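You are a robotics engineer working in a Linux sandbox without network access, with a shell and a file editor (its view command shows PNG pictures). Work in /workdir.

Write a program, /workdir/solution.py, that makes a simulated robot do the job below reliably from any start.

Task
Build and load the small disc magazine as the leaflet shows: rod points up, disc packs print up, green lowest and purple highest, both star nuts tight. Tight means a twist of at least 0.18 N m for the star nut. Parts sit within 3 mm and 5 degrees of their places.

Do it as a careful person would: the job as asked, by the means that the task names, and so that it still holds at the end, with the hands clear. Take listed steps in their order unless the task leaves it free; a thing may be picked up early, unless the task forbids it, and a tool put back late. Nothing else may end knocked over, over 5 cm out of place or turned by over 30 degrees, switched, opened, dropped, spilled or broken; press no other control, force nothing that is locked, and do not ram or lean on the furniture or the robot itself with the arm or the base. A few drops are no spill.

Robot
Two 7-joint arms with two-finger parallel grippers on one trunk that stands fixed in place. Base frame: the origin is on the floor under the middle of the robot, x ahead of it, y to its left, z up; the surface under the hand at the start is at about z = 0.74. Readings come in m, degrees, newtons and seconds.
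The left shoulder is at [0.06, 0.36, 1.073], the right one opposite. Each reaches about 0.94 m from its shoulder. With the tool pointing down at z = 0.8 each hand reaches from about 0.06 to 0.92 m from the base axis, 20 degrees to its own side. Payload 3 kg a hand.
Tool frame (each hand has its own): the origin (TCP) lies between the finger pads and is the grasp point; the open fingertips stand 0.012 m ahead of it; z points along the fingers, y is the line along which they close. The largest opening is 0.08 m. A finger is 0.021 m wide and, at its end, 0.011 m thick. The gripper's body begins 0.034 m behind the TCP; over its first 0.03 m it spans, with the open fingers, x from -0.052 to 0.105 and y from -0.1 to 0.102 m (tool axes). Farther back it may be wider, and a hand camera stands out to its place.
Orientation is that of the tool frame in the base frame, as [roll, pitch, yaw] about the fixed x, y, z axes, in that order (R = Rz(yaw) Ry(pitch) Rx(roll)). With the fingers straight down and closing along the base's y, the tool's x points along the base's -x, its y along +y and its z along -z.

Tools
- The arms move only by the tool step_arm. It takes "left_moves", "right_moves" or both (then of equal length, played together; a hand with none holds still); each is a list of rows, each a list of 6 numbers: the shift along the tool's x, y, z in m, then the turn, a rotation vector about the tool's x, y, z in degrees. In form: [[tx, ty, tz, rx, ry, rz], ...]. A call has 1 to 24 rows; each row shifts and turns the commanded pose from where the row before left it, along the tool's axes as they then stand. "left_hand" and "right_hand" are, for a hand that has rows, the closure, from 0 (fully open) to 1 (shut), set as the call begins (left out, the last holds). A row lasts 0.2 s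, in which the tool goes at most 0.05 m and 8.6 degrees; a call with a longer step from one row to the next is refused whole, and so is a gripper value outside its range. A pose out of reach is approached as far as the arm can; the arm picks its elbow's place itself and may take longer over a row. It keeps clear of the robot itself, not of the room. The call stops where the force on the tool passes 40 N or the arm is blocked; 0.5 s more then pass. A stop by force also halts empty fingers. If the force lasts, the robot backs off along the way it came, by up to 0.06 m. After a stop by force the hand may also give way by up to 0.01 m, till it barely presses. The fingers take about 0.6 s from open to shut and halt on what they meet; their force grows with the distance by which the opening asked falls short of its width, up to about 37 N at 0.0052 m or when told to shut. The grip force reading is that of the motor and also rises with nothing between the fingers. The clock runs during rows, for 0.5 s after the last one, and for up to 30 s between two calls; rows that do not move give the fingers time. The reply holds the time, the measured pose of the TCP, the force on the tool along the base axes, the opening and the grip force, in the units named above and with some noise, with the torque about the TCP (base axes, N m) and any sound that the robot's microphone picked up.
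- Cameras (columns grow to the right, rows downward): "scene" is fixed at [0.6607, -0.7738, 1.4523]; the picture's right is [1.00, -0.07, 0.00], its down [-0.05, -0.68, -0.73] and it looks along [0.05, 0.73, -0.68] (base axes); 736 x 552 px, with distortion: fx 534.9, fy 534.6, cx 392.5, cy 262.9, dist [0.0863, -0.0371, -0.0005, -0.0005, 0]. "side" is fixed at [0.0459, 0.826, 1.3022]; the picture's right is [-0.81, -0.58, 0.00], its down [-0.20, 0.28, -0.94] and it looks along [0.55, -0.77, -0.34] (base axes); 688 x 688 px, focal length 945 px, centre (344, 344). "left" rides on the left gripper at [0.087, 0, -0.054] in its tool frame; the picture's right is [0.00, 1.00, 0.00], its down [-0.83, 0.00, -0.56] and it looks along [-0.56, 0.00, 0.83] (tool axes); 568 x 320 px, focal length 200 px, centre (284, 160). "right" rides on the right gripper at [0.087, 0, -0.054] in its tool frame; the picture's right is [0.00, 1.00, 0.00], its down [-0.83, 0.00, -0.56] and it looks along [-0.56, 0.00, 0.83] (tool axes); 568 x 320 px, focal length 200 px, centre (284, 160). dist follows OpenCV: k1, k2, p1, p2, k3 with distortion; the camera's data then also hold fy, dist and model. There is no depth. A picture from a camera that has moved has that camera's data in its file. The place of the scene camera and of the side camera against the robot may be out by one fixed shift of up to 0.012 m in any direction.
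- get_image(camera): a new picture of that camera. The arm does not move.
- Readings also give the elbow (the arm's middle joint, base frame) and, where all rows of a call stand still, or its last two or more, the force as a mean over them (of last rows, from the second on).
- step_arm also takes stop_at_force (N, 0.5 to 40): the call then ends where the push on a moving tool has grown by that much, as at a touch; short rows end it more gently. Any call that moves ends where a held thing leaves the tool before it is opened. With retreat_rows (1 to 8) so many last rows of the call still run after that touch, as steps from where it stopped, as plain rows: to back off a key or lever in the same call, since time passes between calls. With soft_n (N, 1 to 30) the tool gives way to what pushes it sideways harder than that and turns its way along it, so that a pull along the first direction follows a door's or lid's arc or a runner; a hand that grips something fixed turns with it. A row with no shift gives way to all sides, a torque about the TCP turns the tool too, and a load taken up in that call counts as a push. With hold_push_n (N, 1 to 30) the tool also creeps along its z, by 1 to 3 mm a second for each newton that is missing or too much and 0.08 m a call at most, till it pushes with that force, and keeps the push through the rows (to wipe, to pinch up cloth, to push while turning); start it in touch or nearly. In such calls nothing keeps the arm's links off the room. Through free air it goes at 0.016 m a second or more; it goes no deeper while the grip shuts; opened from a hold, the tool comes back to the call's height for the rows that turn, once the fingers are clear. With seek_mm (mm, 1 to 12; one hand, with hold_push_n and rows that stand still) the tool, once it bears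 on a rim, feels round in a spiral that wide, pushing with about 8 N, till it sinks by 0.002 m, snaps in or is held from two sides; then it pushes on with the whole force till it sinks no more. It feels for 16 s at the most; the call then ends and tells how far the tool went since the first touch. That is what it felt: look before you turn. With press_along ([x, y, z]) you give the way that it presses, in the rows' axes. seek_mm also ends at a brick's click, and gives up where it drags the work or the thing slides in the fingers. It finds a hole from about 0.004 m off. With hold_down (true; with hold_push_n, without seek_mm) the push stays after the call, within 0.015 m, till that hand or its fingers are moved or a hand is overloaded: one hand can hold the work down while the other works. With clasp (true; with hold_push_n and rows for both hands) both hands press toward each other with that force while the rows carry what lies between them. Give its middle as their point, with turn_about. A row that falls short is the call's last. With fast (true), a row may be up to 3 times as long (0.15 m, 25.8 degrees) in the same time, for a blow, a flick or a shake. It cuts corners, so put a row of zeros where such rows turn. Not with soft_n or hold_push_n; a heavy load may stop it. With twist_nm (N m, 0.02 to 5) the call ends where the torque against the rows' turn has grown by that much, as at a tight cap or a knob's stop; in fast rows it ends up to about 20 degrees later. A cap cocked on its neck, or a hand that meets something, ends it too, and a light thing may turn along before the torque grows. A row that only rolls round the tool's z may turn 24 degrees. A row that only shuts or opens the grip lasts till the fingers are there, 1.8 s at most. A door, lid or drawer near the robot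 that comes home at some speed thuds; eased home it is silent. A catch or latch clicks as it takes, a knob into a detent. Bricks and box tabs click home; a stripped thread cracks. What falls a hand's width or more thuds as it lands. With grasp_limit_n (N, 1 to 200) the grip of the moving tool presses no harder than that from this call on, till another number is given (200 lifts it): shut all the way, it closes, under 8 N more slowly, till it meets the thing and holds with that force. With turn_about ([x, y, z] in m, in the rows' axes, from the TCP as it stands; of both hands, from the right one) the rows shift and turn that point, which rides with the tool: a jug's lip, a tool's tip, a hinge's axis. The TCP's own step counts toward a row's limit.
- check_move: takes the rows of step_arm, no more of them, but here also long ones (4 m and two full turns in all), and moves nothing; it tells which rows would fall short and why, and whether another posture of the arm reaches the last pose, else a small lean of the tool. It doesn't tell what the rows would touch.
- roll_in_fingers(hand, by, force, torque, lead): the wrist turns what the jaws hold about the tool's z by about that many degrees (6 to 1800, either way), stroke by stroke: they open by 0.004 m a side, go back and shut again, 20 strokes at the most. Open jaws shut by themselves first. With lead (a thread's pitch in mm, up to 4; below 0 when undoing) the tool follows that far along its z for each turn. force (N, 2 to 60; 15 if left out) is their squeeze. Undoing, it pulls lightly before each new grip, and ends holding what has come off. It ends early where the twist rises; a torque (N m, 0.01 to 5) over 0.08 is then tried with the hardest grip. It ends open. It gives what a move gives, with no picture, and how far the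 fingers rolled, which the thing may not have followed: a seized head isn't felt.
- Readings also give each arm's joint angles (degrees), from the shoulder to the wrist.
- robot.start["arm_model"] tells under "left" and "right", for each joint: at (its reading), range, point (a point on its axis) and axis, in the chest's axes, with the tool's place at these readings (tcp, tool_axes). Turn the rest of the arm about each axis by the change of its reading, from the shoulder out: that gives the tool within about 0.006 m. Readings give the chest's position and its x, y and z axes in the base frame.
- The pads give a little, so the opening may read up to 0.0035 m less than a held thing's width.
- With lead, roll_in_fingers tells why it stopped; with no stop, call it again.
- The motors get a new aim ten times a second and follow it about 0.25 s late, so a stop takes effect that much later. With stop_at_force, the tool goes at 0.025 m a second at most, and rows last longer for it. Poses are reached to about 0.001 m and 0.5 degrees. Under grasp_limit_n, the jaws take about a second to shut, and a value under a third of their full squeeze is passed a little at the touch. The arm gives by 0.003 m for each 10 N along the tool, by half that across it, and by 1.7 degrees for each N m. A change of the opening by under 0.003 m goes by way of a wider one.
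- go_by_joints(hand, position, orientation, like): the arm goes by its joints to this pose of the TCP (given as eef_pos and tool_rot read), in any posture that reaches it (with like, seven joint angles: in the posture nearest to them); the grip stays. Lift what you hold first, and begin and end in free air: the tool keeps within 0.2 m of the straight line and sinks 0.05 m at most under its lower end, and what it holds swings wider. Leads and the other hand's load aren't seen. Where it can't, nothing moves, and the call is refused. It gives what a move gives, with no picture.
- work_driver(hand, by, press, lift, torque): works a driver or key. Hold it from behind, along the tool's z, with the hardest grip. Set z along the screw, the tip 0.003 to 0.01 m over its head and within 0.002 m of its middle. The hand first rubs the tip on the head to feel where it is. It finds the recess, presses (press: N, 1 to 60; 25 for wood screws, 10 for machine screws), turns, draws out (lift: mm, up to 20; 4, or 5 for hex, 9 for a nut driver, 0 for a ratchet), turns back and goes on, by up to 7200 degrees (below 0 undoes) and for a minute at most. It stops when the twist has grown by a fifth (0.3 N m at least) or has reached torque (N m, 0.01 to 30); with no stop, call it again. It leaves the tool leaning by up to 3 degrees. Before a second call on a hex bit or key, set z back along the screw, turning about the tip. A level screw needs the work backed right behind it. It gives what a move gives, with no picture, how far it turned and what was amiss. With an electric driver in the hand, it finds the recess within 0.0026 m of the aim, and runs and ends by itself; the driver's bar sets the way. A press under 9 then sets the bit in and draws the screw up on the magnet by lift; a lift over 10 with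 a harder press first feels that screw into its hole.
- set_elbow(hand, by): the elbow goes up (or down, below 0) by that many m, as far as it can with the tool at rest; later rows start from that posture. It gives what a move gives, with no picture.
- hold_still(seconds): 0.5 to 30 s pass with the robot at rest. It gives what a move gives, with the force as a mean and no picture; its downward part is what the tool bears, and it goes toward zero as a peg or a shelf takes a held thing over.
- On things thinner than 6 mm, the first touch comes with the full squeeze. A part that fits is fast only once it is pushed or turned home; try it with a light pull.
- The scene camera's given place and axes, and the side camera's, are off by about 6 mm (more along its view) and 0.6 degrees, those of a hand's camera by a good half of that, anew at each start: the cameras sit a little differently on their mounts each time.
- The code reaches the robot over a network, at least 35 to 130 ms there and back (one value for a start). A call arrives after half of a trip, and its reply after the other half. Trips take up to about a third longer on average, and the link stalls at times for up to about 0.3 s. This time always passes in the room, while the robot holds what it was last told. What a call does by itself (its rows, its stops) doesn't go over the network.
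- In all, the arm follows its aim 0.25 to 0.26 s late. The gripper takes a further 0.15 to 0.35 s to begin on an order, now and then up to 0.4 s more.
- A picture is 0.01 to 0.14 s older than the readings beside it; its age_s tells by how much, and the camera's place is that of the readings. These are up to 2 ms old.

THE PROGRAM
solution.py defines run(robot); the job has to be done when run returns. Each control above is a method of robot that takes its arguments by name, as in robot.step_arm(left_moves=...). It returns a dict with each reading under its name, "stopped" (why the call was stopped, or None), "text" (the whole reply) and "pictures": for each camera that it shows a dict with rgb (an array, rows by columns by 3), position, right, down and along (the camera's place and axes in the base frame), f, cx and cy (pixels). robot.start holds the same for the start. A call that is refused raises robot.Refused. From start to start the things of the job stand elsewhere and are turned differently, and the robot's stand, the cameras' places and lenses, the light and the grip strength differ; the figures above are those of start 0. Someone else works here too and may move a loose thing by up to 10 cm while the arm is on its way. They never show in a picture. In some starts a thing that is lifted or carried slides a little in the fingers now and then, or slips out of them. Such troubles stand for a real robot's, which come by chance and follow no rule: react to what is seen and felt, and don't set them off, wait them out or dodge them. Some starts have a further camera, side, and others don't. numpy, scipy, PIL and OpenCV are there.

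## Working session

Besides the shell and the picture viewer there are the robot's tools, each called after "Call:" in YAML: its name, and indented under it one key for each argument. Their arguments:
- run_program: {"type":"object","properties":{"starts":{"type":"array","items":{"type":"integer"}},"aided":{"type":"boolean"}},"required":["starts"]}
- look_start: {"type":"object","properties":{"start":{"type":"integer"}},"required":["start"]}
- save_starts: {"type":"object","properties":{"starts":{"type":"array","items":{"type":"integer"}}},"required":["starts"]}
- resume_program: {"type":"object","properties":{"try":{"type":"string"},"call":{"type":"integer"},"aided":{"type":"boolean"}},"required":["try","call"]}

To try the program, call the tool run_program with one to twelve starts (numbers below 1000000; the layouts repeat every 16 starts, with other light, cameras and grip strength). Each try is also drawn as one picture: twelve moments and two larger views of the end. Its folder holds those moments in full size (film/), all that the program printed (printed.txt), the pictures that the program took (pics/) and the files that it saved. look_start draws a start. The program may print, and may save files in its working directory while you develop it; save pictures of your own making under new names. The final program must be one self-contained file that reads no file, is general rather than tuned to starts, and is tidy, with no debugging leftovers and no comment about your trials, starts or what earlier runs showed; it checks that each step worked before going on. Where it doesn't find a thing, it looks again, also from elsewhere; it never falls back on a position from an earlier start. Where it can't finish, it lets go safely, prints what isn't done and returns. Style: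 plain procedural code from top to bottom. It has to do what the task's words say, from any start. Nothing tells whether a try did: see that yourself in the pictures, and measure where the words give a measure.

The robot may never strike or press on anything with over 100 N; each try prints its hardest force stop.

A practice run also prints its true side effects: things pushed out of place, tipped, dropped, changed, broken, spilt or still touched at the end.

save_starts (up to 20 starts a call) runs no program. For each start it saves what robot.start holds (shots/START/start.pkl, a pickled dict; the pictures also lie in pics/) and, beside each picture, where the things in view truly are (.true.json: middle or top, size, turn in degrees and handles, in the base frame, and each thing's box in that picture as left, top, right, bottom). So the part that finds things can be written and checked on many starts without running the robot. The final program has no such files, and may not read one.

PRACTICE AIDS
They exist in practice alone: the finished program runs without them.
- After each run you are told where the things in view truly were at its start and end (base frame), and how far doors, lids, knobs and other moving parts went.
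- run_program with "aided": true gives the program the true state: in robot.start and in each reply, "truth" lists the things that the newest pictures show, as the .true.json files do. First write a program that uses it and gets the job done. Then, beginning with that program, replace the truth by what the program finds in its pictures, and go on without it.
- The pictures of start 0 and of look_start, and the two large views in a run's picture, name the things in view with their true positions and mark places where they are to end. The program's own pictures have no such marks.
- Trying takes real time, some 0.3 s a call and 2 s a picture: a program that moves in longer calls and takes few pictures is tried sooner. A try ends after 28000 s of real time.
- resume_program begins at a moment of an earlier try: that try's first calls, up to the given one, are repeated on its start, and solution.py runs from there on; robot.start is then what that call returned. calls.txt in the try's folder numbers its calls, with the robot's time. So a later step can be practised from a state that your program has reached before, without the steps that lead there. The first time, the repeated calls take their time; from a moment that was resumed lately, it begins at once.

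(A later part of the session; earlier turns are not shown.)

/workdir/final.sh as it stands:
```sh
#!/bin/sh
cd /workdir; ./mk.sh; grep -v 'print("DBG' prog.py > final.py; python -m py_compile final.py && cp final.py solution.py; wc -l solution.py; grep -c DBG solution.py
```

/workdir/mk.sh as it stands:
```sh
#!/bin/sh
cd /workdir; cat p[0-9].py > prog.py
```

```bash
cd /workdir && cat p4.py
```

```text
# ---------------------------------------------------------------- knowing where things are

def covers(name, frame, point):
    x, y, _ = carried(inv(frame), [point])[0]
    return outside(x, y, *SHAPES[kind_of(name)][0][2:5]) < 0.006


def block_hole(rod):
    return state["things"]["block"] @ upright(BLOCK_HOLES[rod], 0, 0.008)


def note(name, frame):
    """Records where a thing is, a round one with its x level. The rods that still stand in the block go with it."""
    state["things"][name] = frame @ turn("z", np.degrees(np.arctan2(-frame[2, 0], frame[2, 1])) * (is_round(name) and abs(frame[2, 2]) < 0.99))
    if name == "block":
        for rod in state["in block"]:
            state["things"][rod] = block_hole(rod)


def best_find(name, views):
    """Where the views show an upright part that is not one of the other known things, or None."""
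    kind, finds = kind_of(name), []
    for view in views:
        for score, frame in candidates(kind, view)[:4]:
            frame, support = fit(name, frame, view, 1.0)
            taken = any(covers(other, place, frame[:3, 3]) for other, place in state["things"].items() if other not in BLOCK_HOLES)
            if support > 0.5 and score + support > SEARCH[kind][3] + 0.85 and not taken:
                finds.append((score + support - norm(frame[:2, 3] - view["position"][:2]) / 2, frame))
    return max(finds, key=lambda find: find[0])[1] if finds else None


def survey(x=0.64, pitch=2):
    stops = (("left", 0.40), ("left", 0.12), ("right", -0.44), ("right", -0.16))
    return [look_from(hand, upright(x, y, 1.03) @ turn("y", pitch) @ DOWN) for hand, y in stops]


def views_around(hand, place):
    """Close views of a place from all sides."""
    views = []
    for yaw, pitch, z in ((60, 0, 0.92), (0, -20, 0.93), (-15, 0, 0.91), (-90, 0, 0.91), (-170, 20, 0.92), (-90, 0, 0.98)):
        tool = upright(*place[:2], z, bearing(hand, place) + HANDS[hand] * yaw) @ turn("y", pitch) @ DOWN
        views.append(look_from(hand, shifted(tool, (*-tool[:2, 2] * (z - TABLE - 0.03) - (0.1 * (z > 0.95), 0), 0))))
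    return views


def calibrate(hand, base, views):
    """Looks at the base from all sides, and so finds the mount of the hand's camera and the base as that arm sees it."""
    views = [view for view in views if view["hand"] == hand] + views_around(hand, base[:3, 3])
    state["mounts"][hand] = np.zeros(7)
    for reach in (1.5, 0.5, 0.5, 0.2, 0.2):
        fits = [(*fit("base", base, view, reach), view) for view in views]
        least = min(0.5, np.median([support for _, support, _ in fits]))
        sights = [matches("base", frame, view, 2) for frame, support, view in fits if support >= least]
        base = adjust(base, sights, level_freedom("base", base), [hand])
    print("DBG base", hand, base[:3, 3].round(4), round(heading(base), 2), round(support_of("base", base, views), 2), (state["mounts"][hand] * 1000).round(1))
    if support_of("base", base, views) < 0.6:
        raise Mishap("The %s hand's pictures of the base do not agree." % hand)
    state["bases"][hand] = state["things"]["base"] = base


def map_table(views):
    """Notes where bare wood is seen, where it ends at the foot of the leaflet, and how far each place is inside its borders."""
    maps = [colour_maps(view, 0.0) for view in views]
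    wood = np.max([cv2.morphologyEx(masks["wood"], cv2.MORPH_OPEN, np.ones((5, 5), np.uint8)) for masks in maps], axis=0)
    seen = np.max([sum(masks.values()) for masks in maps], axis=0)
    state["bare"] = cv2.distanceTransform(np.uint8(wood), cv2.DIST_L2, 5) * CELL
    blocked = cv2.morphologyEx(seen - wood, cv2.MORPH_OPEN, np.ones((25, 11), np.uint8)) > 0
    edge = np.where(blocked & (MAP_X > (MAP_X * wood).max(0)) & (wood.mean(0) > 0.25), MAP_X, MAP_X.max()).min(0)
    state["far edge"] = cv2.erode(cv2.dilate(edge[None], np.ones((1, 9), np.uint8)), np.ones((1, 29), np.uint8))[0]
    border = max(cv2.findContours(np.uint8(wood), cv2.RETR_EXTERNAL, cv2.CHAIN_APPROX_SIMPLE)[0], key=cv2.contourArea)
    inside = cv2.fillPoly(np.zeros(wood.shape, np.uint8), [cv2.convexHull(border)], 1) * (MAP_X < state["far edge"])
    state["inside"] = cv2.distanceTransform(inside, cv2.DIST_L2, 5) * CELL


def find(names, views):
    """Finds upright parts in the views; for those that are not found there, it looks again from elsewhere."""
    for other_look in ((0.64, 2), (0.74, -12), (0.58, 14), None):
        for name in names:
            frame = None if name in state["things"] else best_find(name, views)
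            if frame is not None:
                note(name, frame)
        missing = [name for name in names if name not in state["things"]]
        if not missing:
            return
        views = survey(*other_look) if other_look else []
    raise Stuck("Not found: %s." % ", ".join(missing))


def find_everything():
    state.update(things={}, mounts={})
    views = survey()
    find(["base"], views)
    for hand in HANDS:
        calibrate(hand, state["things"]["base"], views)
    for view in views:
        view["maps"].clear()
    state["first survey"] = views
    map_table(views)
    find(LOOSE, views)
    return True


def give_up_place(name):
    state["in block"].discard(name)
    state["missing"][name] = state["things"].pop(name)
    raise Mishap("The %s is not seen where it should be." % name)


def measure(name, view):
    """Checks in a view that a loose part is about where it was thought to be, and notes the exact place of an upright one."""
    thing = "block" if name in state["in block"] else name
    frame, support = fit(thing, state["things"][thing], view)
    print("DBG measure", name, ((frame - state["things"][thing])[:2, 3] * 1000).round(1), round(support, 2))
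    if support < (0.72 if thing == "block" else 0.45):
        give_up_place(thing)
    if is_upright(frame):
        note(thing, frame)
    elif norm((frame - state["things"][thing])[:3, 3]) > 0.006:
        give_up_place(thing)
    if thing != name and matches(name, state["things"][name], view, 3)[-1] < 0.3:
        give_up_place(name)


# ---------------------------------------------------------------- finding a part that may lie in any way

def middle_of(kind):
    """The frame at the middle of a part's main prism, in the part's frame."""
    return upright(0, 0, np.mean(SHAPES[kind][0][5:7]))


def turned_over(kind, frame):
    return frame @ middle_of(kind) @ turn("y", 180) @ inv(middle_of(kind))


def without_known(view):
    """The view with the outlines of the known things blanked out."""
    for name, frame in state["things"].items():
        rows = outline([(*prism[:-1], ANY) for prism in SHAPES[kind_of(name)]], carried(inv(frame), [lens(view)[0]])[0])
        for ends in carried(frame, rows[:, None, :3] + rows[:, None, 6:9] * [[-0.002], [0.002]]):
            paint(view["clear"], view, ends, 1)
    return view


def blank_out(mask, view, name, frame, margin):
    """Clears the silhouette of a part in a picture's mask."""
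    for x, y, half_x, half_y, radius, foot, top, _ in SHAPES[kind_of(name)]:
        paint(mask, view, carried(frame, [(*point + (x, y), z) for point in rim(half_x, half_y, radius)[0] for z in (foot, top)]), margin)


def clues(kind, view, blur):
    """For each pixel: the edge through it, as cosine and sine of twice its direction, and how well its colour suits the part."""
    if (kind, blur) not in view["maps"]:
        x, y = (cv2.Sobel(view["rgb"], -1, k, 1 - k, scale=12.5 / np.exp(view["wood"].mean())) for k in (1, 0))
        edges = np.dstack([np.sum(x * x - y * y, -1), np.sum(2 * x * y, -1)]) / (np.sum(x * x + y * y, -1, keepdims=True) + 25)
        masks = colour_masks(view, view["rgb"])
        own = masks["grey"] | masks["black"] if kind == "rod" else masks[SEARCH[kind][0]]
        image = np.dstack([edges * np.sqrt(1 + blur ** 2 / 2), 1.5 * own - 0.5 - 0.5 * masks["wood"]]) * view["clear"][..., None]
        view["maps"][kind, blur] = cv2.GaussianBlur(np.float32(image), (0, 0), blur)
    return view["maps"][kind, blur]


def intrusion(kind, middles):
    """How deep a part with its middle at each of these frames would be in the table, past its border or in another thing."""
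    core = carried(middles, [(0, 0, z) for z in (np.linspace(-0.048, 0.048, 7) if kind == "rod" else [0])])
    if kind == "rod":
        core[..., 2] = np.where(np.abs(middles[:, 2:3, 2]) > 0.9, np.maximum(core[..., 2], middles[:, 2:3, 3] - 0.015), core[..., 2])
    thinnest = min(SHAPES[kind][0][2], np.ptp(SHAPES[kind][0][5:7]) / 2)
    gaps = gaps_of(as_balls(core.reshape(-1, 3), thinnest), obstacles()).reshape(len(core), -1).min(1)
    lowest = carried(middles, skin(kind)[::3] - middle_of(kind)[:3, 3])[..., 2].min(1)
    inside = map_coordinates(state["inside"], ((middles[:, :2, 3] - (MAP_X[0, 0], MAP_Y[0, 0])) / CELL).T, order=1)
    return np.maximum(-np.min([gaps, lowest - TABLE, inside - 0.018], axis=0) - 0.0025, 0)


def likeness(kind, middles, views, blur, colour=0.5):
    """How well the views show the part's main prism with its middle at each of these frames."""
    rows = outline([(*SHAPES[kind][0][:-1], ANY)], np.array([0.1, 0.1 * (kind == "ring"), 0.3]))
    rows = rows[np.linspace(0, len(rows) - 1, 36).astype(int)]
    points = rows[:, :3] - middle_of(kind)[:3, 3]
    scores = 0
    for view in views:
        eye = np.einsum("ni,nij->nj", lens(view)[0] - middles[:, :3, 3], middles[:, :3, :3])
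        if is_round(kind):
            facing = middles @ turn("z", np.degrees(np.arctan2(eye[:, 1], eye[:, 0])))
            eye[:, :2] = 1
        else:
            facing = middles.copy()
        facing[:, :3, :3] *= np.sign(eye)[:, None]
        pixels = project(view, carried(facing, points))
        across = unit(project(view, carried(facing, points + 0.001 * rows[:, 6:9])) - pixels)[..., ::-1] * (-1, 1)
        across *= np.sign(np.sum(across * (pixels - pixels.mean(1, keepdims=True)), -1, keepdims=True))
        inner, edge, outer = (sample(clues(kind, view, blur), pixels + step * across) for step in (-2.5, 0, 2.5))
        x, y = np.moveaxis(across, -1, 0)
        scores += np.mean(edge[..., 0] * (x * x - y * y) + edge[..., 1] * 2 * x * y
                          + colour * (inner[..., 2] - 0.5 * np.maximum(outer[..., 2], 0)), 1)
    return scores / len(views) - 100 * intrusion(kind, middles)


def along_edges(points, views):
    """Frames at the points, with their z along the line that agrees best with the edges there in all views."""
    planes = 0.02 * np.diag(UP)
    for view in views:
        eye, axes, _ = lens(view)
        cos, sin, _ = sample(clues("rod", view, 3), project(view, points.reshape(200, -1, 3))).reshape(-1, 3).T
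        angle = np.arctan2(sin, cos) / 2
        normals = unit(np.cross(points - eye, np.c_[-np.sin(angle), np.cos(angle)] @ axes[:, :2].T))
        planes = planes + np.hypot(cos, sin)[:, None, None] * normals[:, :, None] * normals[:, None]
    lines = np.linalg.eigh(planes)[1][..., 0]
    return shifted(rotated(180 * unit(lines + UP)), points)


def likely_frames(kind, views, low, high):
    """The likeliest frames of a part in a box: random ones where the colour suits, each bettered by trial."""
    random = np.random.default_rng(0)
    points = random.uniform(low, high, (600, 500, 3))
    suits = sum(sample(clues(kind, view, 1.5), project(view, points))[..., 2] for view in views).ravel()
    points = points.reshape(-1, 3)[suits > max(0.5 * suits.max(), 0)]
    points = np.vstack([chunk[distances(chunk, obstacles()).min(0) > 0.002] for chunk in np.array_split(points, 20)])
    if not len(points):
        return []
    points = random.choice(points, 40000)
    turns = rotated(Rotation.from_quat(random.normal(size=(len(points), 4))).as_rotvec(degrees=True))
    middles = along_edges(points, views) if kind == "rod" else shifted(turns, points) @ upright(0, 0.04 * (kind == "ring"))
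    scores = np.concatenate([likeness(kind, chunk, views, 3) for chunk in np.array_split(middles, 20)])
    size = norm(skin(kind) - middle_of(kind)[:3, 3], axis=1).max()
    for count, rounds, blur in ((1500, 12, 3), (300, 30, 1.5), (80, 50, 0.7)):
        middles = middles[np.argsort(-scores)[:count]]
        scores = likeness(kind, middles, views, blur)
        for _ in range(rounds):
            twists = random.normal(size=(count, 6)) * random.uniform(0, 0.0015 * blur, (count, 1)) / np.repeat([1, size], 3)
            trials = displaced(middles, twists)
            better = likeness(kind, trials, views, blur)
            middles, scores = np.where((better > scores)[:, None, None], trials, middles), np.maximum(better, scores)
    found = []
    for middle in middles[np.argsort(-scores)]:
        if all(norm((middle - other)[:3, 3]) > 0.008 or abs(middle[:3, 2] @ other[:3, 2]) < 0.96 for other in found):
            found.append(middle)
    return [middle @ inv(middle_of(kind)) for middle in found[:4]]


def standing_rod(views, place):
    """The likeliest frame near a place of a rod that stands on the table. It mirrors the wood there, so only its edges tell."""
    spots = np.mgrid[-0.07:0.07:0.002, -0.07:0.07:0.002, :1].reshape(3, -1).T + (*place[:2], TABLE)
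    frames = shifted(np.eye(4), spots[distances(spots, obstacles()).min(0) > 0.004])
    return frames[likeness("rod", frames @ middle_of("rod"), views, 1.5, 0).argmax()]


def print_shown(frame, view):
    """Above zero if the face of a pack that a view shows is as the frame has it: printed on top, blank below."""
    toward = unit(lens(view)[0] - frame[:3, 3]) @ frame[:3, 2]
    x, y = np.mgrid[-0.013:0.013:14j, -0.013:0.013:14j]
    pixels = project(view, carried(frame, np.dstack([x, y, np.full_like(x, 0.015 * (toward > 0))])))
    return toward * np.mean(sample(view["clear"], pixels) * (colour_masks(view, sample(view["rgb"], pixels))["grey"] - 0.05))


def boss_shown(frame, view):
    """Above zero if the end of a nut that a view shows is as the frame has it: even on top, broken by the boss below."""
    toward = unit(lens(view)[0] - frame[:3, 3]) @ frame[:3, 2]
    angle, radius = np.mgrid[0:2 * np.pi:0.2, 0.006:0.0116:0.0009]
    face = np.dstack([radius * np.cos(angle), radius * np.sin(angle), np.full_like(angle, SHAPES["nut"][0][5 + (toward > 0)])])
    shades = np.log(sample(view["rgb"], project(view, carried(frame, face))).mean(-1) + 8)
    return toward * (abs(toward) > 0.5) * (0.15 - np.mean(np.abs(shades - np.median(shades)) > 0.1))


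def agreement(name, frame, views):
    """The share of a part's outline that lies on edges in the views. A nut's outline hardly tells its ends apart; its face does."""
    face = np.mean([boss_shown(frame, view) for view in views]) if kind_of(name) == "nut" else 0
    return support_of(name, frame, views) + min(face, 0.1)


def end_evidence(name, frame, views):
    """How strong the edges are at the two ends of a rod's outline."""
    profiles = filter(None, (edge_profiles(name, frame, view, 0) for view in views))
    strengths = np.concatenate([[0]] + [strength[np.abs(points[:, 2] - 0.053) > 0.041, 0] for points, _, _, strength in profiles])
    return np.sqrt(strengths.clip(0, 20)).mean()


def refined(name, frame, views, freedom):
    """The frame fitted to the edges in the views, with the right end up."""
    kind = kind_of(name)
    frame = fit_all(name, frame, views, freedom)
    ends = [frame, turned_over(kind, frame)]
    if kind in PACKS:
        return max(ends, key=lambda end: sum(print_shown(end, view) for view in views))
    if kind in ("plate", "ring") or (kind == "rod" and abs(frame[2, 2]) > 0.9):
        return max(ends, key=lambda end: end[2, 2])
    slides, evidence = (np.arange(-0.03, 0.0301, 0.002), end_evidence) if kind == "rod" else (np.arange(-0.003, 0.0031, 0.001), agreement)
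    for index, end in enumerate(ends):
        slid = end @ shifted(np.eye(4), np.outer(slides, UP))
        scores = [evidence(name, frame, views) for frame in slid] - 200 * intrusion(kind, slid @ middle_of(kind))
        ends[index] = fit_all(name, slid[scores.argmax()], views, freedom)
    print("DBG ends", name, [round(evidence(name, end, views), 2) for end in ends])
    return max(ends, key=lambda end: evidence(name, end, views))


def at_rest(kind, frame, ground=TABLE):
    """The frame tipped onto the nearest side and set on the ground at that height."""
    tilt = np.degrees(np.arccos(np.clip(frame[2, 2], -1, 1)))
    tip = np.radians(90 * round(tilt / 90) - tilt) * unit(np.cross(UP, frame[:3, 2]))
    frame = displaced(frame @ middle_of(kind), np.r_[0, 0, 0, tip]) @ inv(middle_of(kind))
    return shifted(frame, (ground - carried(frame, skin(kind))[:, 2].min()) * UP)


def ground_under(kind, frame):
    """The height of the highest thing under a part."""
    prisms = obstacles()
    side, above = offsets(carried(frame, skin(kind)), prisms)
    return (prisms[((side < -0.002) & (above > 0)).any(1), -1] - 0.0007).max(initial=TABLE)


def likeliest(name, hand, views, place, guesses):
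    """The frame near a place that the views support best, and that support. Seats and level rests are preferred."""
    kind, views = kind_of(name), [without_known(view) for view in views]
    homes = list(seats(kind, hand).values()) + ([block_hole(name)] if kind == "rod" else [])
    homes += [home @ upright(0, 0, SHAPES["nut"][0][6]) @ turn("y", 180) for home in homes if kind == "nut"]
    finds = [(agreement(name, home, views) + 0.1, home) for home in homes]
    roughs = likely_frames(kind, views, (*place[:2] - 0.11, TABLE), (*place[:2] + 0.11, TABLE + 0.14))
    for rough in guesses + roughs + ([standing_rod(views, place)] if kind == "rod" else []):
        free = refined(name, rough, views, FREE)
        ground = ground_under(kind, free)
        level = at_rest(kind, free, ground)
        level = at_rest(kind, refined(name, level, views, level_freedom(name, level)), ground)
        finds += [(agreement(name, frame, views) + bonus - 50 * intrusion(kind, frame[None] @ middle_of(kind))[0], frame)
                  for frame, bonus in ((free, 0), (level, 0.05))]
    print("DBG supports", name, np.round([find[0] for find in finds], 2))
    return max(finds, key=lambda find: find[0])


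def hints(name, views):
    """Places where a new survey shows the part's colour and the first one did not, likeliest first."""
    colour, new = "grey" if kind_of(name) == "rod" else SEARCH[kind_of(name)][0], 0
    for view, first in zip(views, state["first survey"]):
        for other, frame in state["things"].items():
            blank_out(view["clear"], view, other, frame, 3)
        before = colour_maps(first, 0.005)
        new += colour_maps(view, 0.005)[colour] * cv2.erode(sum(before.values()) - before[colour], np.ones((3, 3)))
    new, places = cv2.GaussianBlur(new * (state["inside"] > 0), (0, 0), 8), []
    while new.max() > 0.005 and len(places) < 3:
        places.append(np.array([MAP_X.flat[new.argmax()], MAP_Y.flat[new.argmax()], TABLE]))
        print("DBG hint", places[-1].round(3), new.max().round(3))
        new[np.hypot(MAP_X - places[-1][0], MAP_Y - places[-1][1]) < 0.08] = 0
    return places


def search(name):
    """Finds a part that has slipped or has been moved: near its last place, else anywhere on the table."""
    kind, last = kind_of(name), state["missing"][name]
    if name == "block":
        find([name], survey())
        return state["things"][name] @ turn("z", 180 * (state["things"][name][:2, 0] @ last[:2, 0] < 0))
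    places, surveyed, guesses = [(last @ middle_of(kind))[:3, 3]], False, []
    for _ in range(9):
        place = places.pop(0)
        hand = max(HANDS, key=lambda hand: spare_reach(hand, upright(*place) @ DOWN))
        support, frame = likeliest(name, hand, views_around(hand, place), place, guesses)
        middle, guesses = (frame @ middle_of(kind))[:3, 3], []
        print("DBG search", name, place.round(3), round(support, 2), middle.round(4), frame[:3, 2].round(3))
        if support > 0.6 and norm((middle - place)[:2]) < 0.04:
            return frame
        if support > 0.45 and norm((middle - place)[:2]) >= 0.04:
            places, guesses = [middle] + places, [frame]
        if not places and not surveyed:
            places = hints(name, survey()) + [state["things"][thing][:3, 3] for thing in ("base", "block")]
            surveyed = True
        if not places:
            break
    raise Stuck("The %s is not found." % name)
```

```bash
cd /workdir && ./final.sh && cp solution.py safe_v6.py && diff safe_v5.py safe_v6.py
```

```text
1802 solution.py
0
```

Call:
run_program:
  starts: [224,225,226,227,228,229,230,231,232,233,234,235]

```text
start 224: the program ran to its end; ended at 1160 s after 517 calls; force stops 0; side effects: none; picture: runs/043_start224/film.png
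truly, at the start (base frame, m): lift cylinder middle [0.653, 0.13, 0.764], turned 120.0 degrees; lift plate middle [0.643, 0.06, 0.747], turned -76.0 degrees; guide rod middle [0.795, 0.247, 0.801], turned -53.0 degrees; guide rod middle [0.822, 0.21, 0.801], turned -53.0 degrees; guide rod middle [0.85, 0.174, 0.801], turned -53.0 degrees; guide rod middle [0.878, 0.137, 0.801], turned -53.0 degrees; fine disc pack middle [0.66, -0.191, 0.747], turned -25.0 degrees; medium disc pack middle [0.787, -0.256, 0.747], turned -148.0 degrees; coarse disc pack middle [0.693, -0.297, 0.747], turned -18.0 degrees; ring plate middle [0.757, -0.409, 0.745], turned 160.0 degrees; star nut middle [0.747, -0.152, 0.749], turned -12.0 degrees; star nut middle [0.867, -0.063, 0.749], turned -118.0 degrees; rod block middle [0.836, 0.192, 0.754], turned -53.0 degrees
truly, at the end (base frame, m): lift cylinder middle [0.73, -0.03, 0.772], turned 121.0 degrees; lift plate middle [0.73, -0.03, 0.792], turned -80.0 degrees; guide rod middle [0.748, -0.005, 0.801], turned -75.0 degrees; guide rod middle [0.748, -0.055, 0.801], turned -104.0 degrees; guide rod middle [0.712, -0.005, 0.801], turned -175.0 degrees; guide rod middle [0.712, -0.056, 0.801], turned -90.0 degrees; fine disc pack middle [0.729, -0.031, 0.806], turned -5.0 degrees; medium disc pack middle [0.731, -0.029, 0.821], turned -123.0 degrees; coarse disc pack middle [0.731, -0.029, 0.836], turned 12.0 degrees; ring plate middle [0.73, -0.03, 0.85], turned -90.0 degrees; star nut middle [0.73, -0.082, 0.864], turned -65.0 degrees; star nut middle [0.73, 0.022, 0.864], turned -74.0 degrees
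The rod 3 slipped out of the fingers.
The magazine is built and loaded.

start 225: the program ran to its end; ended at 1118 s after 522 calls; force stops 0; side effects: none; picture: runs/043_start225/film.png
truly, at the start (base frame, m): lift cylinder middle [0.836, 0.159, 0.764], turned 126.0 degrees; lift plate middle [0.898, 0.305, 0.747], turned -134.0 degrees; guide rod middle [0.784, 0.485, 0.801], turned -88.0 degrees; guide rod middle [0.786, 0.44, 0.801], turned -88.0 degrees; guide rod middle [0.788, 0.394, 0.801], turned -88.0 degrees; guide rod middle [0.789, 0.348, 0.801], turned -88.0 degrees; fine disc pack middle [0.68, -0.105, 0.747], turned -168.0 degrees; medium disc pack middle [0.615, 0.209, 0.747], turned 50.0 degrees; coarse disc pack middle [0.665, 0.026, 0.747], turned -57.0 degrees; ring plate middle [0.819, -0.057, 0.745], turned 86.0 degrees; star nut middle [0.892, 0.152, 0.749], turned 23.0 degrees; star nut middle [0.661, 0.122, 0.749], turned 128.0 degrees
truly, at the end (base frame, m): lift cylinder middle [0.73, 0.17, 0.772], turned 23.0 degrees; lift plate middle [0.73, 0.17, 0.792], turned 105.0 degrees; guide rod middle [0.712, 0.145, 0.801], turned -100.0 degrees; guide rod middle [0.748, 0.144, 0.801], turned -141.0 degrees; guide rod middle [0.748, 0.196, 0.801], turned -105.0 degrees; guide rod middle [0.712, 0.195, 0.801], turned -175.0 degrees; fine disc pack middle [0.729, 0.169, 0.806], turned -167.0 degrees; medium disc pack middle [0.73, 0.169, 0.821], turned 25.0 degrees; coarse disc pack middle [0.731, 0.168, 0.836], turned -62.0 degrees; ring plate middle [0.73, 0.17, 0.85], turned 90.0 degrees; star nut middle [0.73, 0.222, 0.864], turned -43.0 degrees; star nut middle [0.73, 0.118, 0.864], turned 22.0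 degrees; worn disc middle [0.72, -0.65, 0.754], turned -50.0 degrees; rod block middle [0.787, 0.417, 0.754], turned -88.0 degrees; new disc middle [0.75, -0.84, 0.848], turned -90.0 degrees
The magazine is built and loaded.

start 226: the program ran to its end; ended at 1001 s after 429 calls; force stops 0; side effects: none; picture: runs/043_start226/film.png
truly, at the start (base frame, m): lift cylinder middle [0.564, 0.291, 0.764], turned 27.0 degrees; lift plate middle [0.689, 0.35, 0.747], turned 100.0 degrees; guide rod middle [0.797, 0.382, 0.801], turned -84.0 degrees; guide rod middle [0.802, 0.336, 0.801], turned -84.0 degrees; guide rod middle [0.806, 0.29, 0.801], turned -84.0 degrees; guide rod middle [0.811, 0.244, 0.801], turned -84.0 degrees; fine disc pack middle [0.667, -0.045, 0.747], turned -142.0 degrees; medium disc pack middle [0.644, 0.115, 0.747], turned -62.0 degrees; coarse disc pack middle [0.861, -0.24, 0.747], turned -141.0 degrees; ring plate middle [0.657, -0.346, 0.745], turned -109.0 degrees; star nut middle [0.716, 0.248, 0.749], turned 51.0 degrees; star nut middle [0.603, 0.044, 0.749], turned 131.0 degrees; rod block middle [0.804, 0.313, 0.754], turned -84.0 degrees
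truly, at the end (base frame, m): lift cylinder middle [0.73, 0.07, 0.772], turned 21.0 degrees; lift plate middle [0.731, 0.07, 0.792], turned 80.0 degrees; guide rod middle [0.712, 0.095, 0.801], turned -175.0 degrees; guide rod middle [0.712, 0.044, 0.801], turned -84.0 degrees; guide rod middle [0.748, 0.044, 0.801], turned -125.0 degrees; guide rod middle [0.748, 0.095, 0.801], turned -95.0 degrees; fine disc pack middle [0.73, 0.069, 0.806], turned -122.0 degrees; medium disc pack middle [0.731, 0.071, 0.821], turned -122.0 degrees; coarse disc pack middle [0.73, 0.071, 0.836], turned -91.0 degrees; ring plate middle [0.73, 0.07, 0.85], turned -90.0 degrees; star nut middle [0.73, 0.018, 0.864], turned 2.0 degrees; star nut middle [0.73, 0.122, 0.864], turned 68.0 degrees; worn disc middle [0.72, -0.75, 0.754], turned -50.0 degrees; rod block middle [0.804, 0.313, 0.754], turned -84.0 degrees
The cylinder is not seen where it should be.
The magazine is built and loaded.

start 227: the program ran to its end; ended at 1190 s after 533 calls; force stops 0; side effects: none; picture: runs/043_start227/film.png
truly, at the start (base frame, m): lift cylinder middle [0.666, 0.201, 0.764], turned -70.0 degrees; lift plate middle [0.615, -0.084, 0.747], turned 40.0 degrees; guide rod middle [0.78, 0.278, 0.801], turned -64.0 degrees; guide rod middle [0.8, 0.236, 0.801], turned -64.0 degrees; guide rod middle [0.82, 0.195, 0.801], turned -64.0 degrees; guide rod middle [0.84, 0.153, 0.801], turned -64.0 degrees; fine disc pack middle [0.628, -0.198, 0.747], turned -172.0 degrees; medium disc pack middle [0.735, -0.328, 0.747], turned -122.0 degrees; coarse disc pack middle [0.849, -0.463, 0.747], turned 134.0 degrees; ring plate middle [0.864, -0.126, 0.745], turned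 -2.0 degrees; star nut middle [0.772, -0.235, 0.749], turned 44.0 degrees; star nut middle [0.59, -0.396, 0.749], turned -123.0 degrees; rod block middle [0.81, 0.215, 0.754], turned -64.0 degrees
truly, at the end (base frame, m): lift cylinder middle [0.73, -0.031, 0.772], turned -74.0 degrees; lift plate middle [0.73, -0.03, 0.792], turned 82.0 degrees; guide rod middle [0.748, -0.056, 0.801], turned -170.0 degrees; guide rod middle [0.748, -0.005, 0.801], turned -85.0 degrees; guide rod middle [0.712, -0.005, 0.801], turned -146.0 degrees; guide rod middle [0.712, -0.056, 0.801], turned -70.0 degrees; fine disc pack middle [0.731, -0.031, 0.806], turned -152.0 degrees; medium disc pack middle [0.731, -0.03, 0.821], turned -92.0 degrees; coarse disc pack middle [0.729, -0.029, 0.836], turned -161.0 degrees; ring plate middle [0.73, -0.03, 0.85], turned 90.0 degrees; star nut middle [0.73, -0.082, 0.864], turned 22.0 degrees; star nut middle [0.73, 0.022, 0.864], turned -123.0 degrees
The plate is not seen where it should be.
The plate slipped out of the fingers.
The magazine is built and loaded.

start 228: the program ran to its end; ended at 1629 s after 711 calls; force stops 0; side effects: none; picture: runs/043_start228/film.png
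truly, at the start (base frame, m): lift cylinder middle [0.599, -0.017, 0.764], turned 139.0 degrees; lift plate middle [0.805, 0.005, 0.747], turned 128.0 degrees; guide rod middle [0.702, 0.355, 0.801], turned -82.0 degrees; guide rod middle [0.709, 0.309, 0.801], turned -82.0 degrees; guide rod middle [0.716, 0.264, 0.801], turned -82.0 degrees; guide rod middle [0.722, 0.218, 0.801], turned -82.0 degrees; fine disc pack middle [0.648, -0.104, 0.747], turned 100.0 degrees; medium disc pack middle [0.654, 0.125, 0.747], turned 71.0 degrees; coarse disc pack middle [0.627, -0.232, 0.747], turned -11.0 degrees; ring plate middle [0.806, -0.177, 0.745], turned 101.0 degrees; star nut middle [0.9, 0.094, 0.749], turned 54.0 degrees; star nut middle [0.797, 0.079, 0.749], turned -143.0 degrees; rod block middle [0.712, 0.286, 0.754], turned -82.0 degrees
truly, at the end (base frame, m): lift cylinder middle [0.73, 0.07, 0.772], turned -65.0 degrees; lift plate middle [0.73, 0.07, 0.792], turned 150.0 degrees; guide rod middle [0.748, 0.095, 0.801], turned -100.0 degrees; guide rod middle [0.712, 0.095, 0.801], turned -167.0 degrees; guide rod middle [0.748, 0.044, 0.801], turned -120.0 degrees; guide rod middle [0.712, 0.044, 0.801], turned -39.0 degrees; fine disc pack middle [0.731, 0.069, 0.806], turned 105.0 degrees; medium disc pack middle [0.73, 0.069, 0.821], turned -9.0 degrees; coarse disc pack middle [0.73, 0.07, 0.836], turned 26.0 degrees; ring plate middle [0.729, 0.07, 0.85], turned 90.0 degrees; star nut middle [0.73, 0.018, 0.864], turned -17.0 degrees; star nut middle [0.73, 0.122, 0.864], turned 89.0 degrees; rod block middle [0.712, 0.286, 0.754], turned -82.0 degrees; worn disc middle [0.72, -0.75, 0.754], turned -50.0 degrees
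The cylinder slipped out of the fingers.
The block is not seen where it should be.
The purple is not seen where it should be.
The magazine is built and loaded.

start 229: the program ran to its end; ended at 1138 s after 511 calls; force stops 0; side effects: none; picture: runs/043_start229/film.png
truly, at the start (base frame, m): lift cylinder middle [0.569, 0.0, 0.764], turned -112.0 degrees; lift plate middle [0.676, 0.235, 0.747], turned 7.0 degrees; guide rod middle [0.885, 0.367, 0.801], turned -120.0 degrees; guide rod middle [0.862, 0.327, 0.801], turned -120.0 degrees; guide rod middle [0.839, 0.287, 0.801], turned -120.0 degrees; guide rod middle [0.817, 0.247, 0.801], turned -120.0 degrees; fine disc pack middle [0.592, -0.268, 0.747], turned 141.0 degrees; medium disc pack middle [0.562, 0.188, 0.747], turned 134.0 degrees; coarse disc pack middle [0.824, -0.063, 0.747], turned 98.0 degrees; ring plate middle [0.652, -0.032, 0.745], turned 103.0 degrees; star nut middle [0.618, 0.112, 0.749], turned -114.0 degrees; star nut middle [0.795, -0.158, 0.749], turned -108.0 degrees
truly, at the end (base frame, m): lift cylinder middle [0.73, 0.07, 0.772], turned -97.0 degrees; lift plate middle [0.73, 0.07, 0.792], turned -53.0 degrees; guide rod middle [0.712, 0.045, 0.801], turned -155.0 degrees; guide rod middle [0.712, 0.095, 0.801], turned 145.0 degrees; guide rod middle [0.748, 0.044, 0.801], turned -160.0 degrees; guide rod middle [0.748, 0.096, 0.801], turned -130.0 degrees; fine disc pack middle [0.731, 0.069, 0.806], turned 165.0 degrees; medium disc pack middle [0.73, 0.07, 0.821], turned 120.0 degrees; coarse disc pack middle [0.731, 0.07, 0.836], turned 133.0 degrees; ring plate middle [0.73, 0.07, 0.85], turned 90.0 degrees; star nut middle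 [0.73, 0.122, 0.864], turned 171.0 degrees; star nut middle [0.73, 0.018, 0.864], turned -127.0 degrees; worn disc middle [0.72, -0.75, 0.754], turned -50.0 degrees; rod block middle [0.851, 0.307, 0.754], turned -120.0 degrees
The ring slipped out of the fingers.
The magazine is built and loaded.

start 230: the program ran to its end; ended at 1657 s after 722 calls; force stops 0; side effects: none; picture: runs/043_start230/film.png
truly, at the start (base frame, m): lift cylinder middle [0.764, 0.231, 0.764], turned 173.0 degrees; lift plate middle [0.717, 0.138, 0.747], turned 137.0 degrees; guide rod middle [0.855, 0.226, 0.801], turned -97.0 degrees; guide rod middle [0.85, 0.18, 0.801], turned -97.0 degrees; guide rod middle [0.845, 0.135, 0.801], turned -97.0 degrees; guide rod middle [0.84, 0.089, 0.801], turned -97.0 degrees; fine disc pack middle [0.738, -0.33, 0.747], turned 120.0 degrees; medium disc pack middle [0.664, -0.306, 0.747], turned -90.0 degrees; coarse disc pack middle [0.722, -0.422, 0.747], turned 60.0 degrees; ring plate middle [0.654, -0.138, 0.745], turned -64.0 degrees; star nut middle [0.811, -0.142, 0.749], turned -73.0 degrees; star nut middle [0.752, -0.166, 0.749], turned 88.0 degrees; rod block middle [0.847, 0.157, 0.754], turned -97.0 degrees
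truly, at the end (base frame, m): lift cylinder middle [0.73, -0.03, 0.772], turned -139.0 degrees; lift plate middle [0.73, -0.03, 0.792], turned 138.0 degrees; guide rod middle [0.748, -0.005, 0.801], turned -135.0 degrees; guide rod middle [0.748, -0.056, 0.801], turned -58.0 degrees; guide rod middle [0.712, -0.005, 0.801], turned 174.0 degrees; guide rod middle [0.712, -0.056, 0.801], turned -114.0 degrees; fine disc pack middle [0.73, -0.03, 0.806], turned 147.0 degrees; medium disc pack middle [0.731, -0.03, 0.821], turned -74.0 degrees; coarse disc pack middle [0.73, -0.031, 0.836], turned 101.0 degrees; ring plate middle [0.731, -0.03, 0.85], turned -90.0 degrees; star nut middle [0.73, 0.022, 0.864], turned -139.0 degrees; star nut middle [0.73, -0.082, 0.864], turned 40.0 degrees
The cylinder slipped out of the fingers.
The cylinder slipped out of the fingers.
The plate slipped out of the fingers.
The red slipped out of the fingers.
The purple is not seen where it should be.
The magazine is built and loaded.

start 231: the program ran to its end; ended at 1081 s after 496 calls; force stops 0; side effects: none; picture: runs/043_start231/film.png
truly, at the start (base frame, m): lift cylinder middle [0.798, -0.074, 0.764], turned -152.0 degrees; lift plate middle [0.718, 0.069, 0.747], turned -56.0 degrees; guide rod middle [0.84, 0.168, 0.801], turned -97.0 degrees; guide rod middle [0.834, 0.122, 0.801], turned -97.0 degrees; guide rod middle [0.828, 0.077, 0.801], turned -97.0 degrees; guide rod middle [0.822, 0.031, 0.801], turned -97.0 degrees; fine disc pack middle [0.634, -0.084, 0.747], turned 1.0 degrees; medium disc pack middle [0.839, -0.342, 0.747], turned -15.0 degrees; coarse disc pack middle [0.612, -0.314, 0.747], turned 24.0 degrees; ring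 plate middle [0.67, -0.539, 0.745], turned 139.0 degrees; star nut middle [0.692, -0.346, 0.749], turned 53.0 degrees; star nut middle [0.791, -0.416, 0.749], turned 50.0 degrees; vane block middle [0.635, 0.84, 0.75], turned -90.0 degrees; end plate middle [0.735, 0.88, 0.748], turned -87.0 degrees
truly, at the end (base frame, m): lift cylinder middle [0.73, -0.13, 0.772], turned -80.0 degrees; lift plate middle [0.73, -0.13, 0.792], turned -5.0 degrees; guide rod middle [0.712, -0.105, 0.801], turned -19.0 degrees; guide rod middle [0.748, -0.105, 0.801], turned -70.0 degrees; guide rod middle [0.712, -0.156, 0.801], turned -90.0 degrees; guide rod middle [0.748, -0.156, 0.801], turned -95.0 degrees; fine disc pack middle [0.73, -0.129, 0.806], turned 71.0 degrees; medium disc pack middle [0.73, -0.13, 0.821], turned 65.0 degrees; coarse disc pack middle [0.73, -0.13, 0.836], turned 54.0 degrees; ring plate middle [0.73, -0.129, 0.85], turned -90.0 degrees; star nut middle [0.73, -0.078, 0.864], turned 43.0 degrees; star nut middle [0.73, -0.182, 0.864], turned 37.0 degrees; vane block middle [0.635, 0.84, 0.75], turned -90.0 degrees
The red is not seen where it should be.
The magazine is built and loaded.

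start 232: the program ran to its end; ended at 1446 s after 644 calls; force stops 0; side effects: none; picture: runs/043_start232/film.png
truly, at the start (base frame, m): lift cylinder middle [0.641, 0.148, 0.764], turned -149.0 degrees; lift plate middle [0.594, 0.229, 0.747], turned 129.0 degrees; guide rod middle [0.809, 0.264, 0.801], turned -59.0 degrees; guide rod middle [0.832, 0.225, 0.801], turned -59.0 degrees; guide rod middle [0.856, 0.185, 0.801], turned -59.0 degrees; guide rod middle [0.879, 0.146, 0.801], turned -59.0 degrees; fine disc pack middle [0.655, -0.04, 0.747], turned 138.0 degrees; medium disc pack middle [0.697, -0.312, 0.747], turned -30.0 degrees; coarse disc pack middle [0.887, -0.413, 0.747], turned 2.0 degrees; ring plate middle [0.83, -0.155, 0.745], turned 30.0 degrees; star nut middle [0.685, -0.136, 0.749], turned 36.0 degrees; star nut middle [0.852, 0.063, 0.749], turned -138.0 degrees; rod block middle [0.844, 0.205, 0.754], turned -59.0 degrees
truly, at the end (base frame, m): lift cylinder middle [0.73, -0.03, 0.772], turned 165.0 degrees; lift plate middle [0.73, -0.031, 0.792], turned 74.0 degrees; guide rod middle [0.748, -0.005, 0.801], turned -81.0 degrees; guide rod middle [0.748, -0.056, 0.801], turned -96.0 degrees; guide rod middle [0.712, -0.005, 0.801], turned 175.0 degrees; guide rod middle [0.712, -0.056, 0.801], turned -105.0 degrees; fine disc pack middle [0.73, -0.031, 0.806], turned -145.0 degrees; medium disc pack middle [0.729, -0.031, 0.821], turned 2.0 degrees; coarse disc pack middle [0.73, -0.03, 0.836], turned 87.0 degrees; ring plate middle [0.73, -0.029, 0.85], turned 90.0 degrees; star nut middle [0.73, -0.082, 0.864], turned 10.0 degrees; star nut middle [0.73, 0.022, 0.864], turned -168.0 degrees
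The nut 2 is not seen where it should be.
The nut 2 slipped out of the fingers.
The left arm was stopped: stopped in row 1 (left hand): the held thing left the tool; the commanded pose is now the measured one
The red slipped out of the fingers.
The magazine is built and loaded.

start 233: the program ran to its end; ended at 1080 s after 483 calls; force stops 0; side effects: none; picture: runs/043_start233/film.png
truly, at the start (base frame, m): lift cylinder middle [0.693, 0.234, 0.764], turned 72.0 degrees; lift plate middle [0.594, -0.037, 0.747], turned 134.0 degrees; guide rod middle [0.763, 0.144, 0.801], turned -108.0 degrees; guide rod middle [0.749, 0.1, 0.801], turned -108.0 degrees; guide rod middle [0.735, 0.056, 0.801], turned -108.0 degrees; guide rod middle [0.721, 0.012, 0.801], turned -108.0 degrees; fine disc pack middle [0.675, -0.268, 0.747], turned -133.0 degrees; medium disc pack middle [0.8, -0.396, 0.747], turned -76.0 degrees; coarse disc pack middle [0.739, -0.529, 0.747], turned 22.0 degrees; ring plate middle [0.858, -0.166, 0.745], turned 118.0 degrees; star nut middle [0.891, -0.415, 0.749], turned 178.0 degrees; star nut middle [0.589, -0.543, 0.749], turned -34.0 degrees; rod block middle [0.742, 0.078, 0.754], turned -108.0 degrees
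truly, at the end (base frame, m): lift cylinder middle [0.73, -0.13, 0.772], turned 36.0 degrees; lift plate middle [0.73, -0.13, 0.792], turned 124.0 degrees; guide rod middle [0.712, -0.156, 0.801], turned -90.0 degrees; guide rod middle [0.712, -0.105, 0.801], turned -95.0 degrees; guide rod middle [0.748, -0.156, 0.801], turned -105.0 degrees; guide rod middle [0.748, -0.105, 0.801], turned -90.0 degrees; fine disc pack middle [0.731, -0.13, 0.806], turned -108.0 degrees; medium disc pack middle [0.73, -0.131, 0.821], turned -37.0 degrees; coarse disc pack middle [0.73, -0.131, 0.836], turned 72.0 degrees; ring plate middle [0.731, -0.13, 0.85], turned 90.0 degrees; star nut middle [0.73, -0.078, 0.864], turned -144.0 degrees; star nut middle [0.73, -0.182, 0.864], turned -31.0 degrees; vane block middle [0.635, 0.84, 0.75], turned -90.0 degrees
The magazine is built and loaded.

start 234: the program ran to its end; ended at 1194 s after 555 calls; force stops 0; side effects: none; picture: runs/043_start234/film.png
truly, at the start (base frame, m): lift cylinder middle [0.865, 0.23, 0.764], turned -98.0 degrees; lift plate middle [0.662, 0.319, 0.747], turned 59.0 degrees; guide rod middle [0.799, 0.311, 0.801], turned -91.0 degrees; guide rod middle [0.798, 0.265, 0.801], turned -91.0 degrees; guide rod middle [0.798, 0.219, 0.801], turned -91.0 degrees; guide rod middle [0.797, 0.173, 0.801], turned -91.0 degrees; fine disc pack middle [0.773, -0.236, 0.747], turned -36.0 degrees; medium disc pack middle [0.603, 0.1, 0.747], turned 126.0 degrees; coarse disc pack middle [0.598, -0.433, 0.747], turned 131.0 degrees; ring plate middle [0.662, -0.137, 0.745], turned 97.0 degrees; star nut middle [0.633, -0.025, 0.749], turned -115.0 degrees; star nut middle [0.848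, -0.241, 0.749], turned -56.0 degrees; vane block middle [0.635, 0.99, 0.75], turned -90.0 degrees; end plate middle [0.735, 1.03, 0.748], turned -87.0 degrees
truly, at the end (base frame, m): lift cylinder middle [0.73, 0.02, 0.772], turned -24.0 degrees; lift plate middle [0.729, 0.02, 0.792], turned -6.0 degrees; guide rod middle [0.712, -0.005, 0.801], turned -84.0 degrees; guide rod middle [0.748, -0.005, 0.801], turned -123.0 degrees; guide rod middle [0.748, 0.046, 0.801], turned -105.0 degrees; guide rod middle [0.712, 0.046, 0.801], turned -173.0 degrees; fine disc pack middle [0.73, 0.02, 0.806], turned -11.0 degrees; medium disc pack middle [0.73, 0.02, 0.821], turned 121.0 degrees; coarse disc pack middle [0.73, 0.019, 0.836], turned 176.0 degrees; ring plate middle [0.729, 0.02, 0.85], turned 90.0 degrees; star nut middle [0.73, 0.072, 0.864], turned 150.0 degrees; star nut middle [0.73, -0.032, 0.864], turned -64.0 degrees; worn disc middle [0.72, -0.8, 0.754], turned -50.0 degrees
The plate is not seen where it should be.
The rod 1 slipped out of the fingers.
The left arm was stopped: stopped in row 2 (left hand): the held thing left the tool; the commanded pose is now the measured one
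The magazine is built and loaded.

start 235: the program ran to its end; ended at 1307 s after 613 calls; force stops 0; side effects: none; picture: runs/043_start235/film.png
truly, at the start (base frame, m): lift cylinder middle [0.638, 0.148, 0.764], turned 107.0 degrees; lift plate middle [0.599, 0.285, 0.747], turned -155.0 degrees; guide rod middle [0.827, 0.272, 0.801], turned -120.0 degrees; guide rod middle [0.804, 0.232, 0.801], turned -120.0 degrees; guide rod middle [0.781, 0.192, 0.801], turned -120.0 degrees; guide rod middle [0.758, 0.152, 0.801], turned -120.0 degrees; fine disc pack middle [0.862, -0.334, 0.747], turned -34.0 degrees; medium disc pack middle [0.753, -0.118, 0.747], turned 8.0 degrees; coarse disc pack middle [0.598, -0.009, 0.747], turned -39.0 degrees; ring plate middle [0.886, -0.111, 0.745], turned 61.0 degrees; star nut middle [0.807, 0.06, 0.749], turned -164.0 degrees; star nut middle [0.88, 0.062, 0.749], turned -149.0 degrees; rod block middle [0.793, 0.212, 0.754], turned -120.0 degrees
truly, at the end (base frame, m): lift cylinder middle [0.73, 0.019, 0.772], turned 92.0 degrees; lift plate middle [0.73, 0.019, 0.792], turned 144.0 degrees; guide rod middle [0.748, -0.006, 0.801], turned -161.0 degrees; guide rod middle [0.748, 0.045, 0.801], turned -135.0 degrees; guide rod middle [0.712, -0.006, 0.801], turned -105.0 degrees; guide rod middle [0.712, 0.045, 0.801], turned 165.0 degrees; fine disc pack middle [0.73, 0.02, 0.806], turned 40.0 degrees; medium disc pack middle [0.73, 0.02, 0.821], turned 17.0 degrees; coarse disc pack middle [0.73, 0.019, 0.836], turned -20.0 degrees; ring plate middle [0.731, 0.02, 0.85], turned 90.0 degrees; star nut middle [0.73, 0.072, 0.864], turned -67.0 degrees; star nut middle [0.73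, -0.032, 0.864], turned -53.0 degrees; worn disc middle [0.72, -0.8, 0.754], turned -50.0 degrees
The ring slipped out of the fingers.
The magazine is built and loaded.
```

```bash
cd /workdir && python endsheet.py 043; cat midsheet.py; cat endsheet.py
```

```text
"""for each try: the picture taken after each pack was seated"""
import sys
from up import *
rows=[]
for d in sorted(glob.glob('runs/%s_start*'%sys.argv[1])):
    run=d.split('/')[1];F=sorted(pics(run),key=lambda f:int(f.split('/')[-1].split('_')[0]))
    lf=prog.pics if hasattr(prog,'pics') else None
    import up
    up.pics=lambda r,F=F:F
    begin(run);base=state['things']['base'];best={}
    for f in F[16:]:
        v=pview(f);eye=lens(v)[0]
        if norm(v['tool'][:2,3]-base[:2,3])>.06 or v['tool'][2,3]<.9:continue
        for k in PACKS:
            seat=base@upright(0,0,SEATING[k][0]);c=project(v,carried(seat,[(0,0,.015)]))[0]
            if not(40<c[0]<528 and 40<c[1]<280):continue
            x,y=np.mgrid[-.02:.02:12j,-.02:.02:12j];px=project(v,carried(seat,np.dstack([x,y,x*0+.015])))
            share=colour_masks(v,sample(v['rgb'],px))[k].mean()
            s=matches(k,seat,v,2)[-1]+share
            if share>.3 and s>best.get(k,(0,))[0]:best[k]=s,cv2.resize(cv2.getRectSubPix(v['raw'],(110,110),(float(c[0]),float(c[1]))),(250,250),interpolation=cv2.INTER_CUBIC)
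    t=np.hstack([best.get(k,(0,np.zeros((250,250,3),np.uint8)))[1] for k in PACKS[:2]]);cv2.putText(t,d[-3:],(5,20),0,.7,(255,255,0),2);rows.append(t)
    import importlib;up.pics=pics
while len(rows)%3:rows.append(rows[0]*0)
cv2.imwrite('v/mid_%s.png'%sys.argv[1],np.vstack([np.hstack(rows[i:i+3]) for i in range(0,len(rows),3)])[...,::-1])
import glob,cv2,numpy as np,sys
tiles=[]
for d in sorted(glob.glob('runs/%s_start*'%sys.argv[1])):
    f=sorted(glob.glob(d+'/pics/*.png'),key=lambda f:int(f.split('/')[-1].split('_')[0]))[-1]
    im=cv2.imread(f)[20:300,124:444];im=cv2.resize(im,None,fx=1.25,fy=1.25,interpolation=cv2.INTER_CUBIC)
    cv2.putText(im,d[-3:],(5,20),0,.7,(0,255,255),2);tiles.append(im)
while len(tiles)%4:tiles.append(tiles[0]*0)
cv2.imwrite('v/ends_%s.png'%sys.argv[1],np.vstack([np.hstack(tiles[i:i+4]) for i in range(0,len(tiles),4)]))
```

View /workdir/v/ends_043.png

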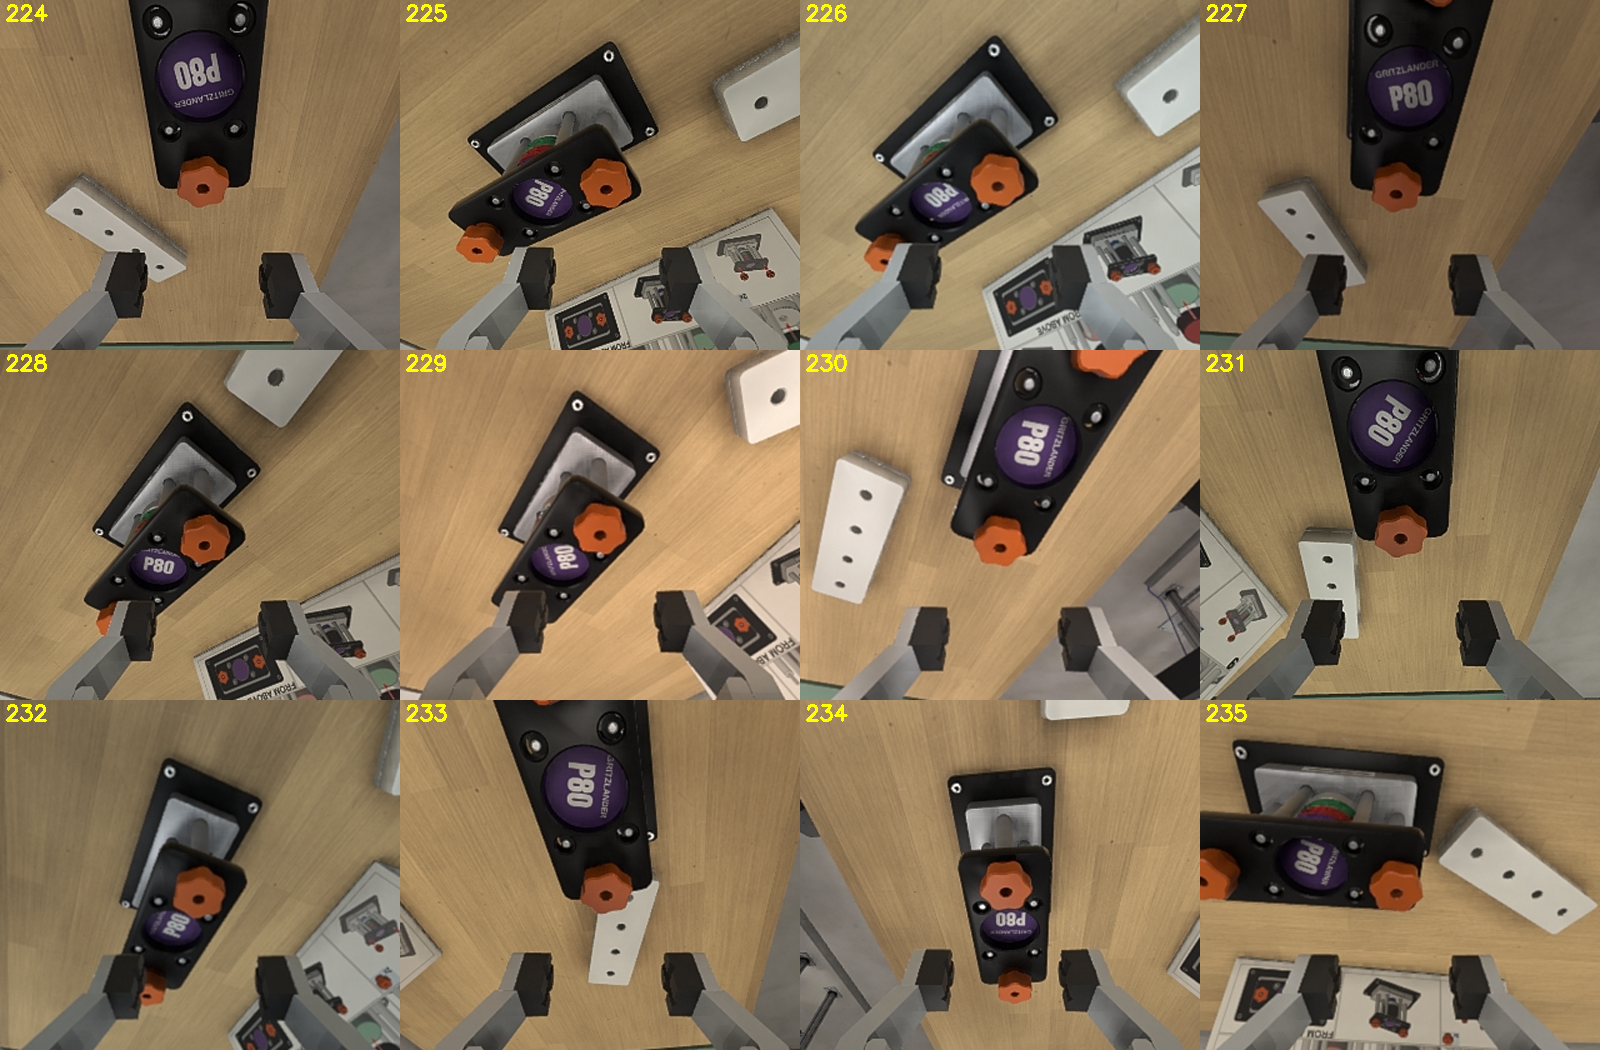

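```bash
cd /workdir && cmp solution.py safe_v6.py && (OMP_NUM_THREADS=1 nohup nice -n 19 python midsheet.py 043 > /tmp/mid043.log 2>&1 &) ; nproc
```

```text
2cmp: safe_v6.py: No such file or directory
```

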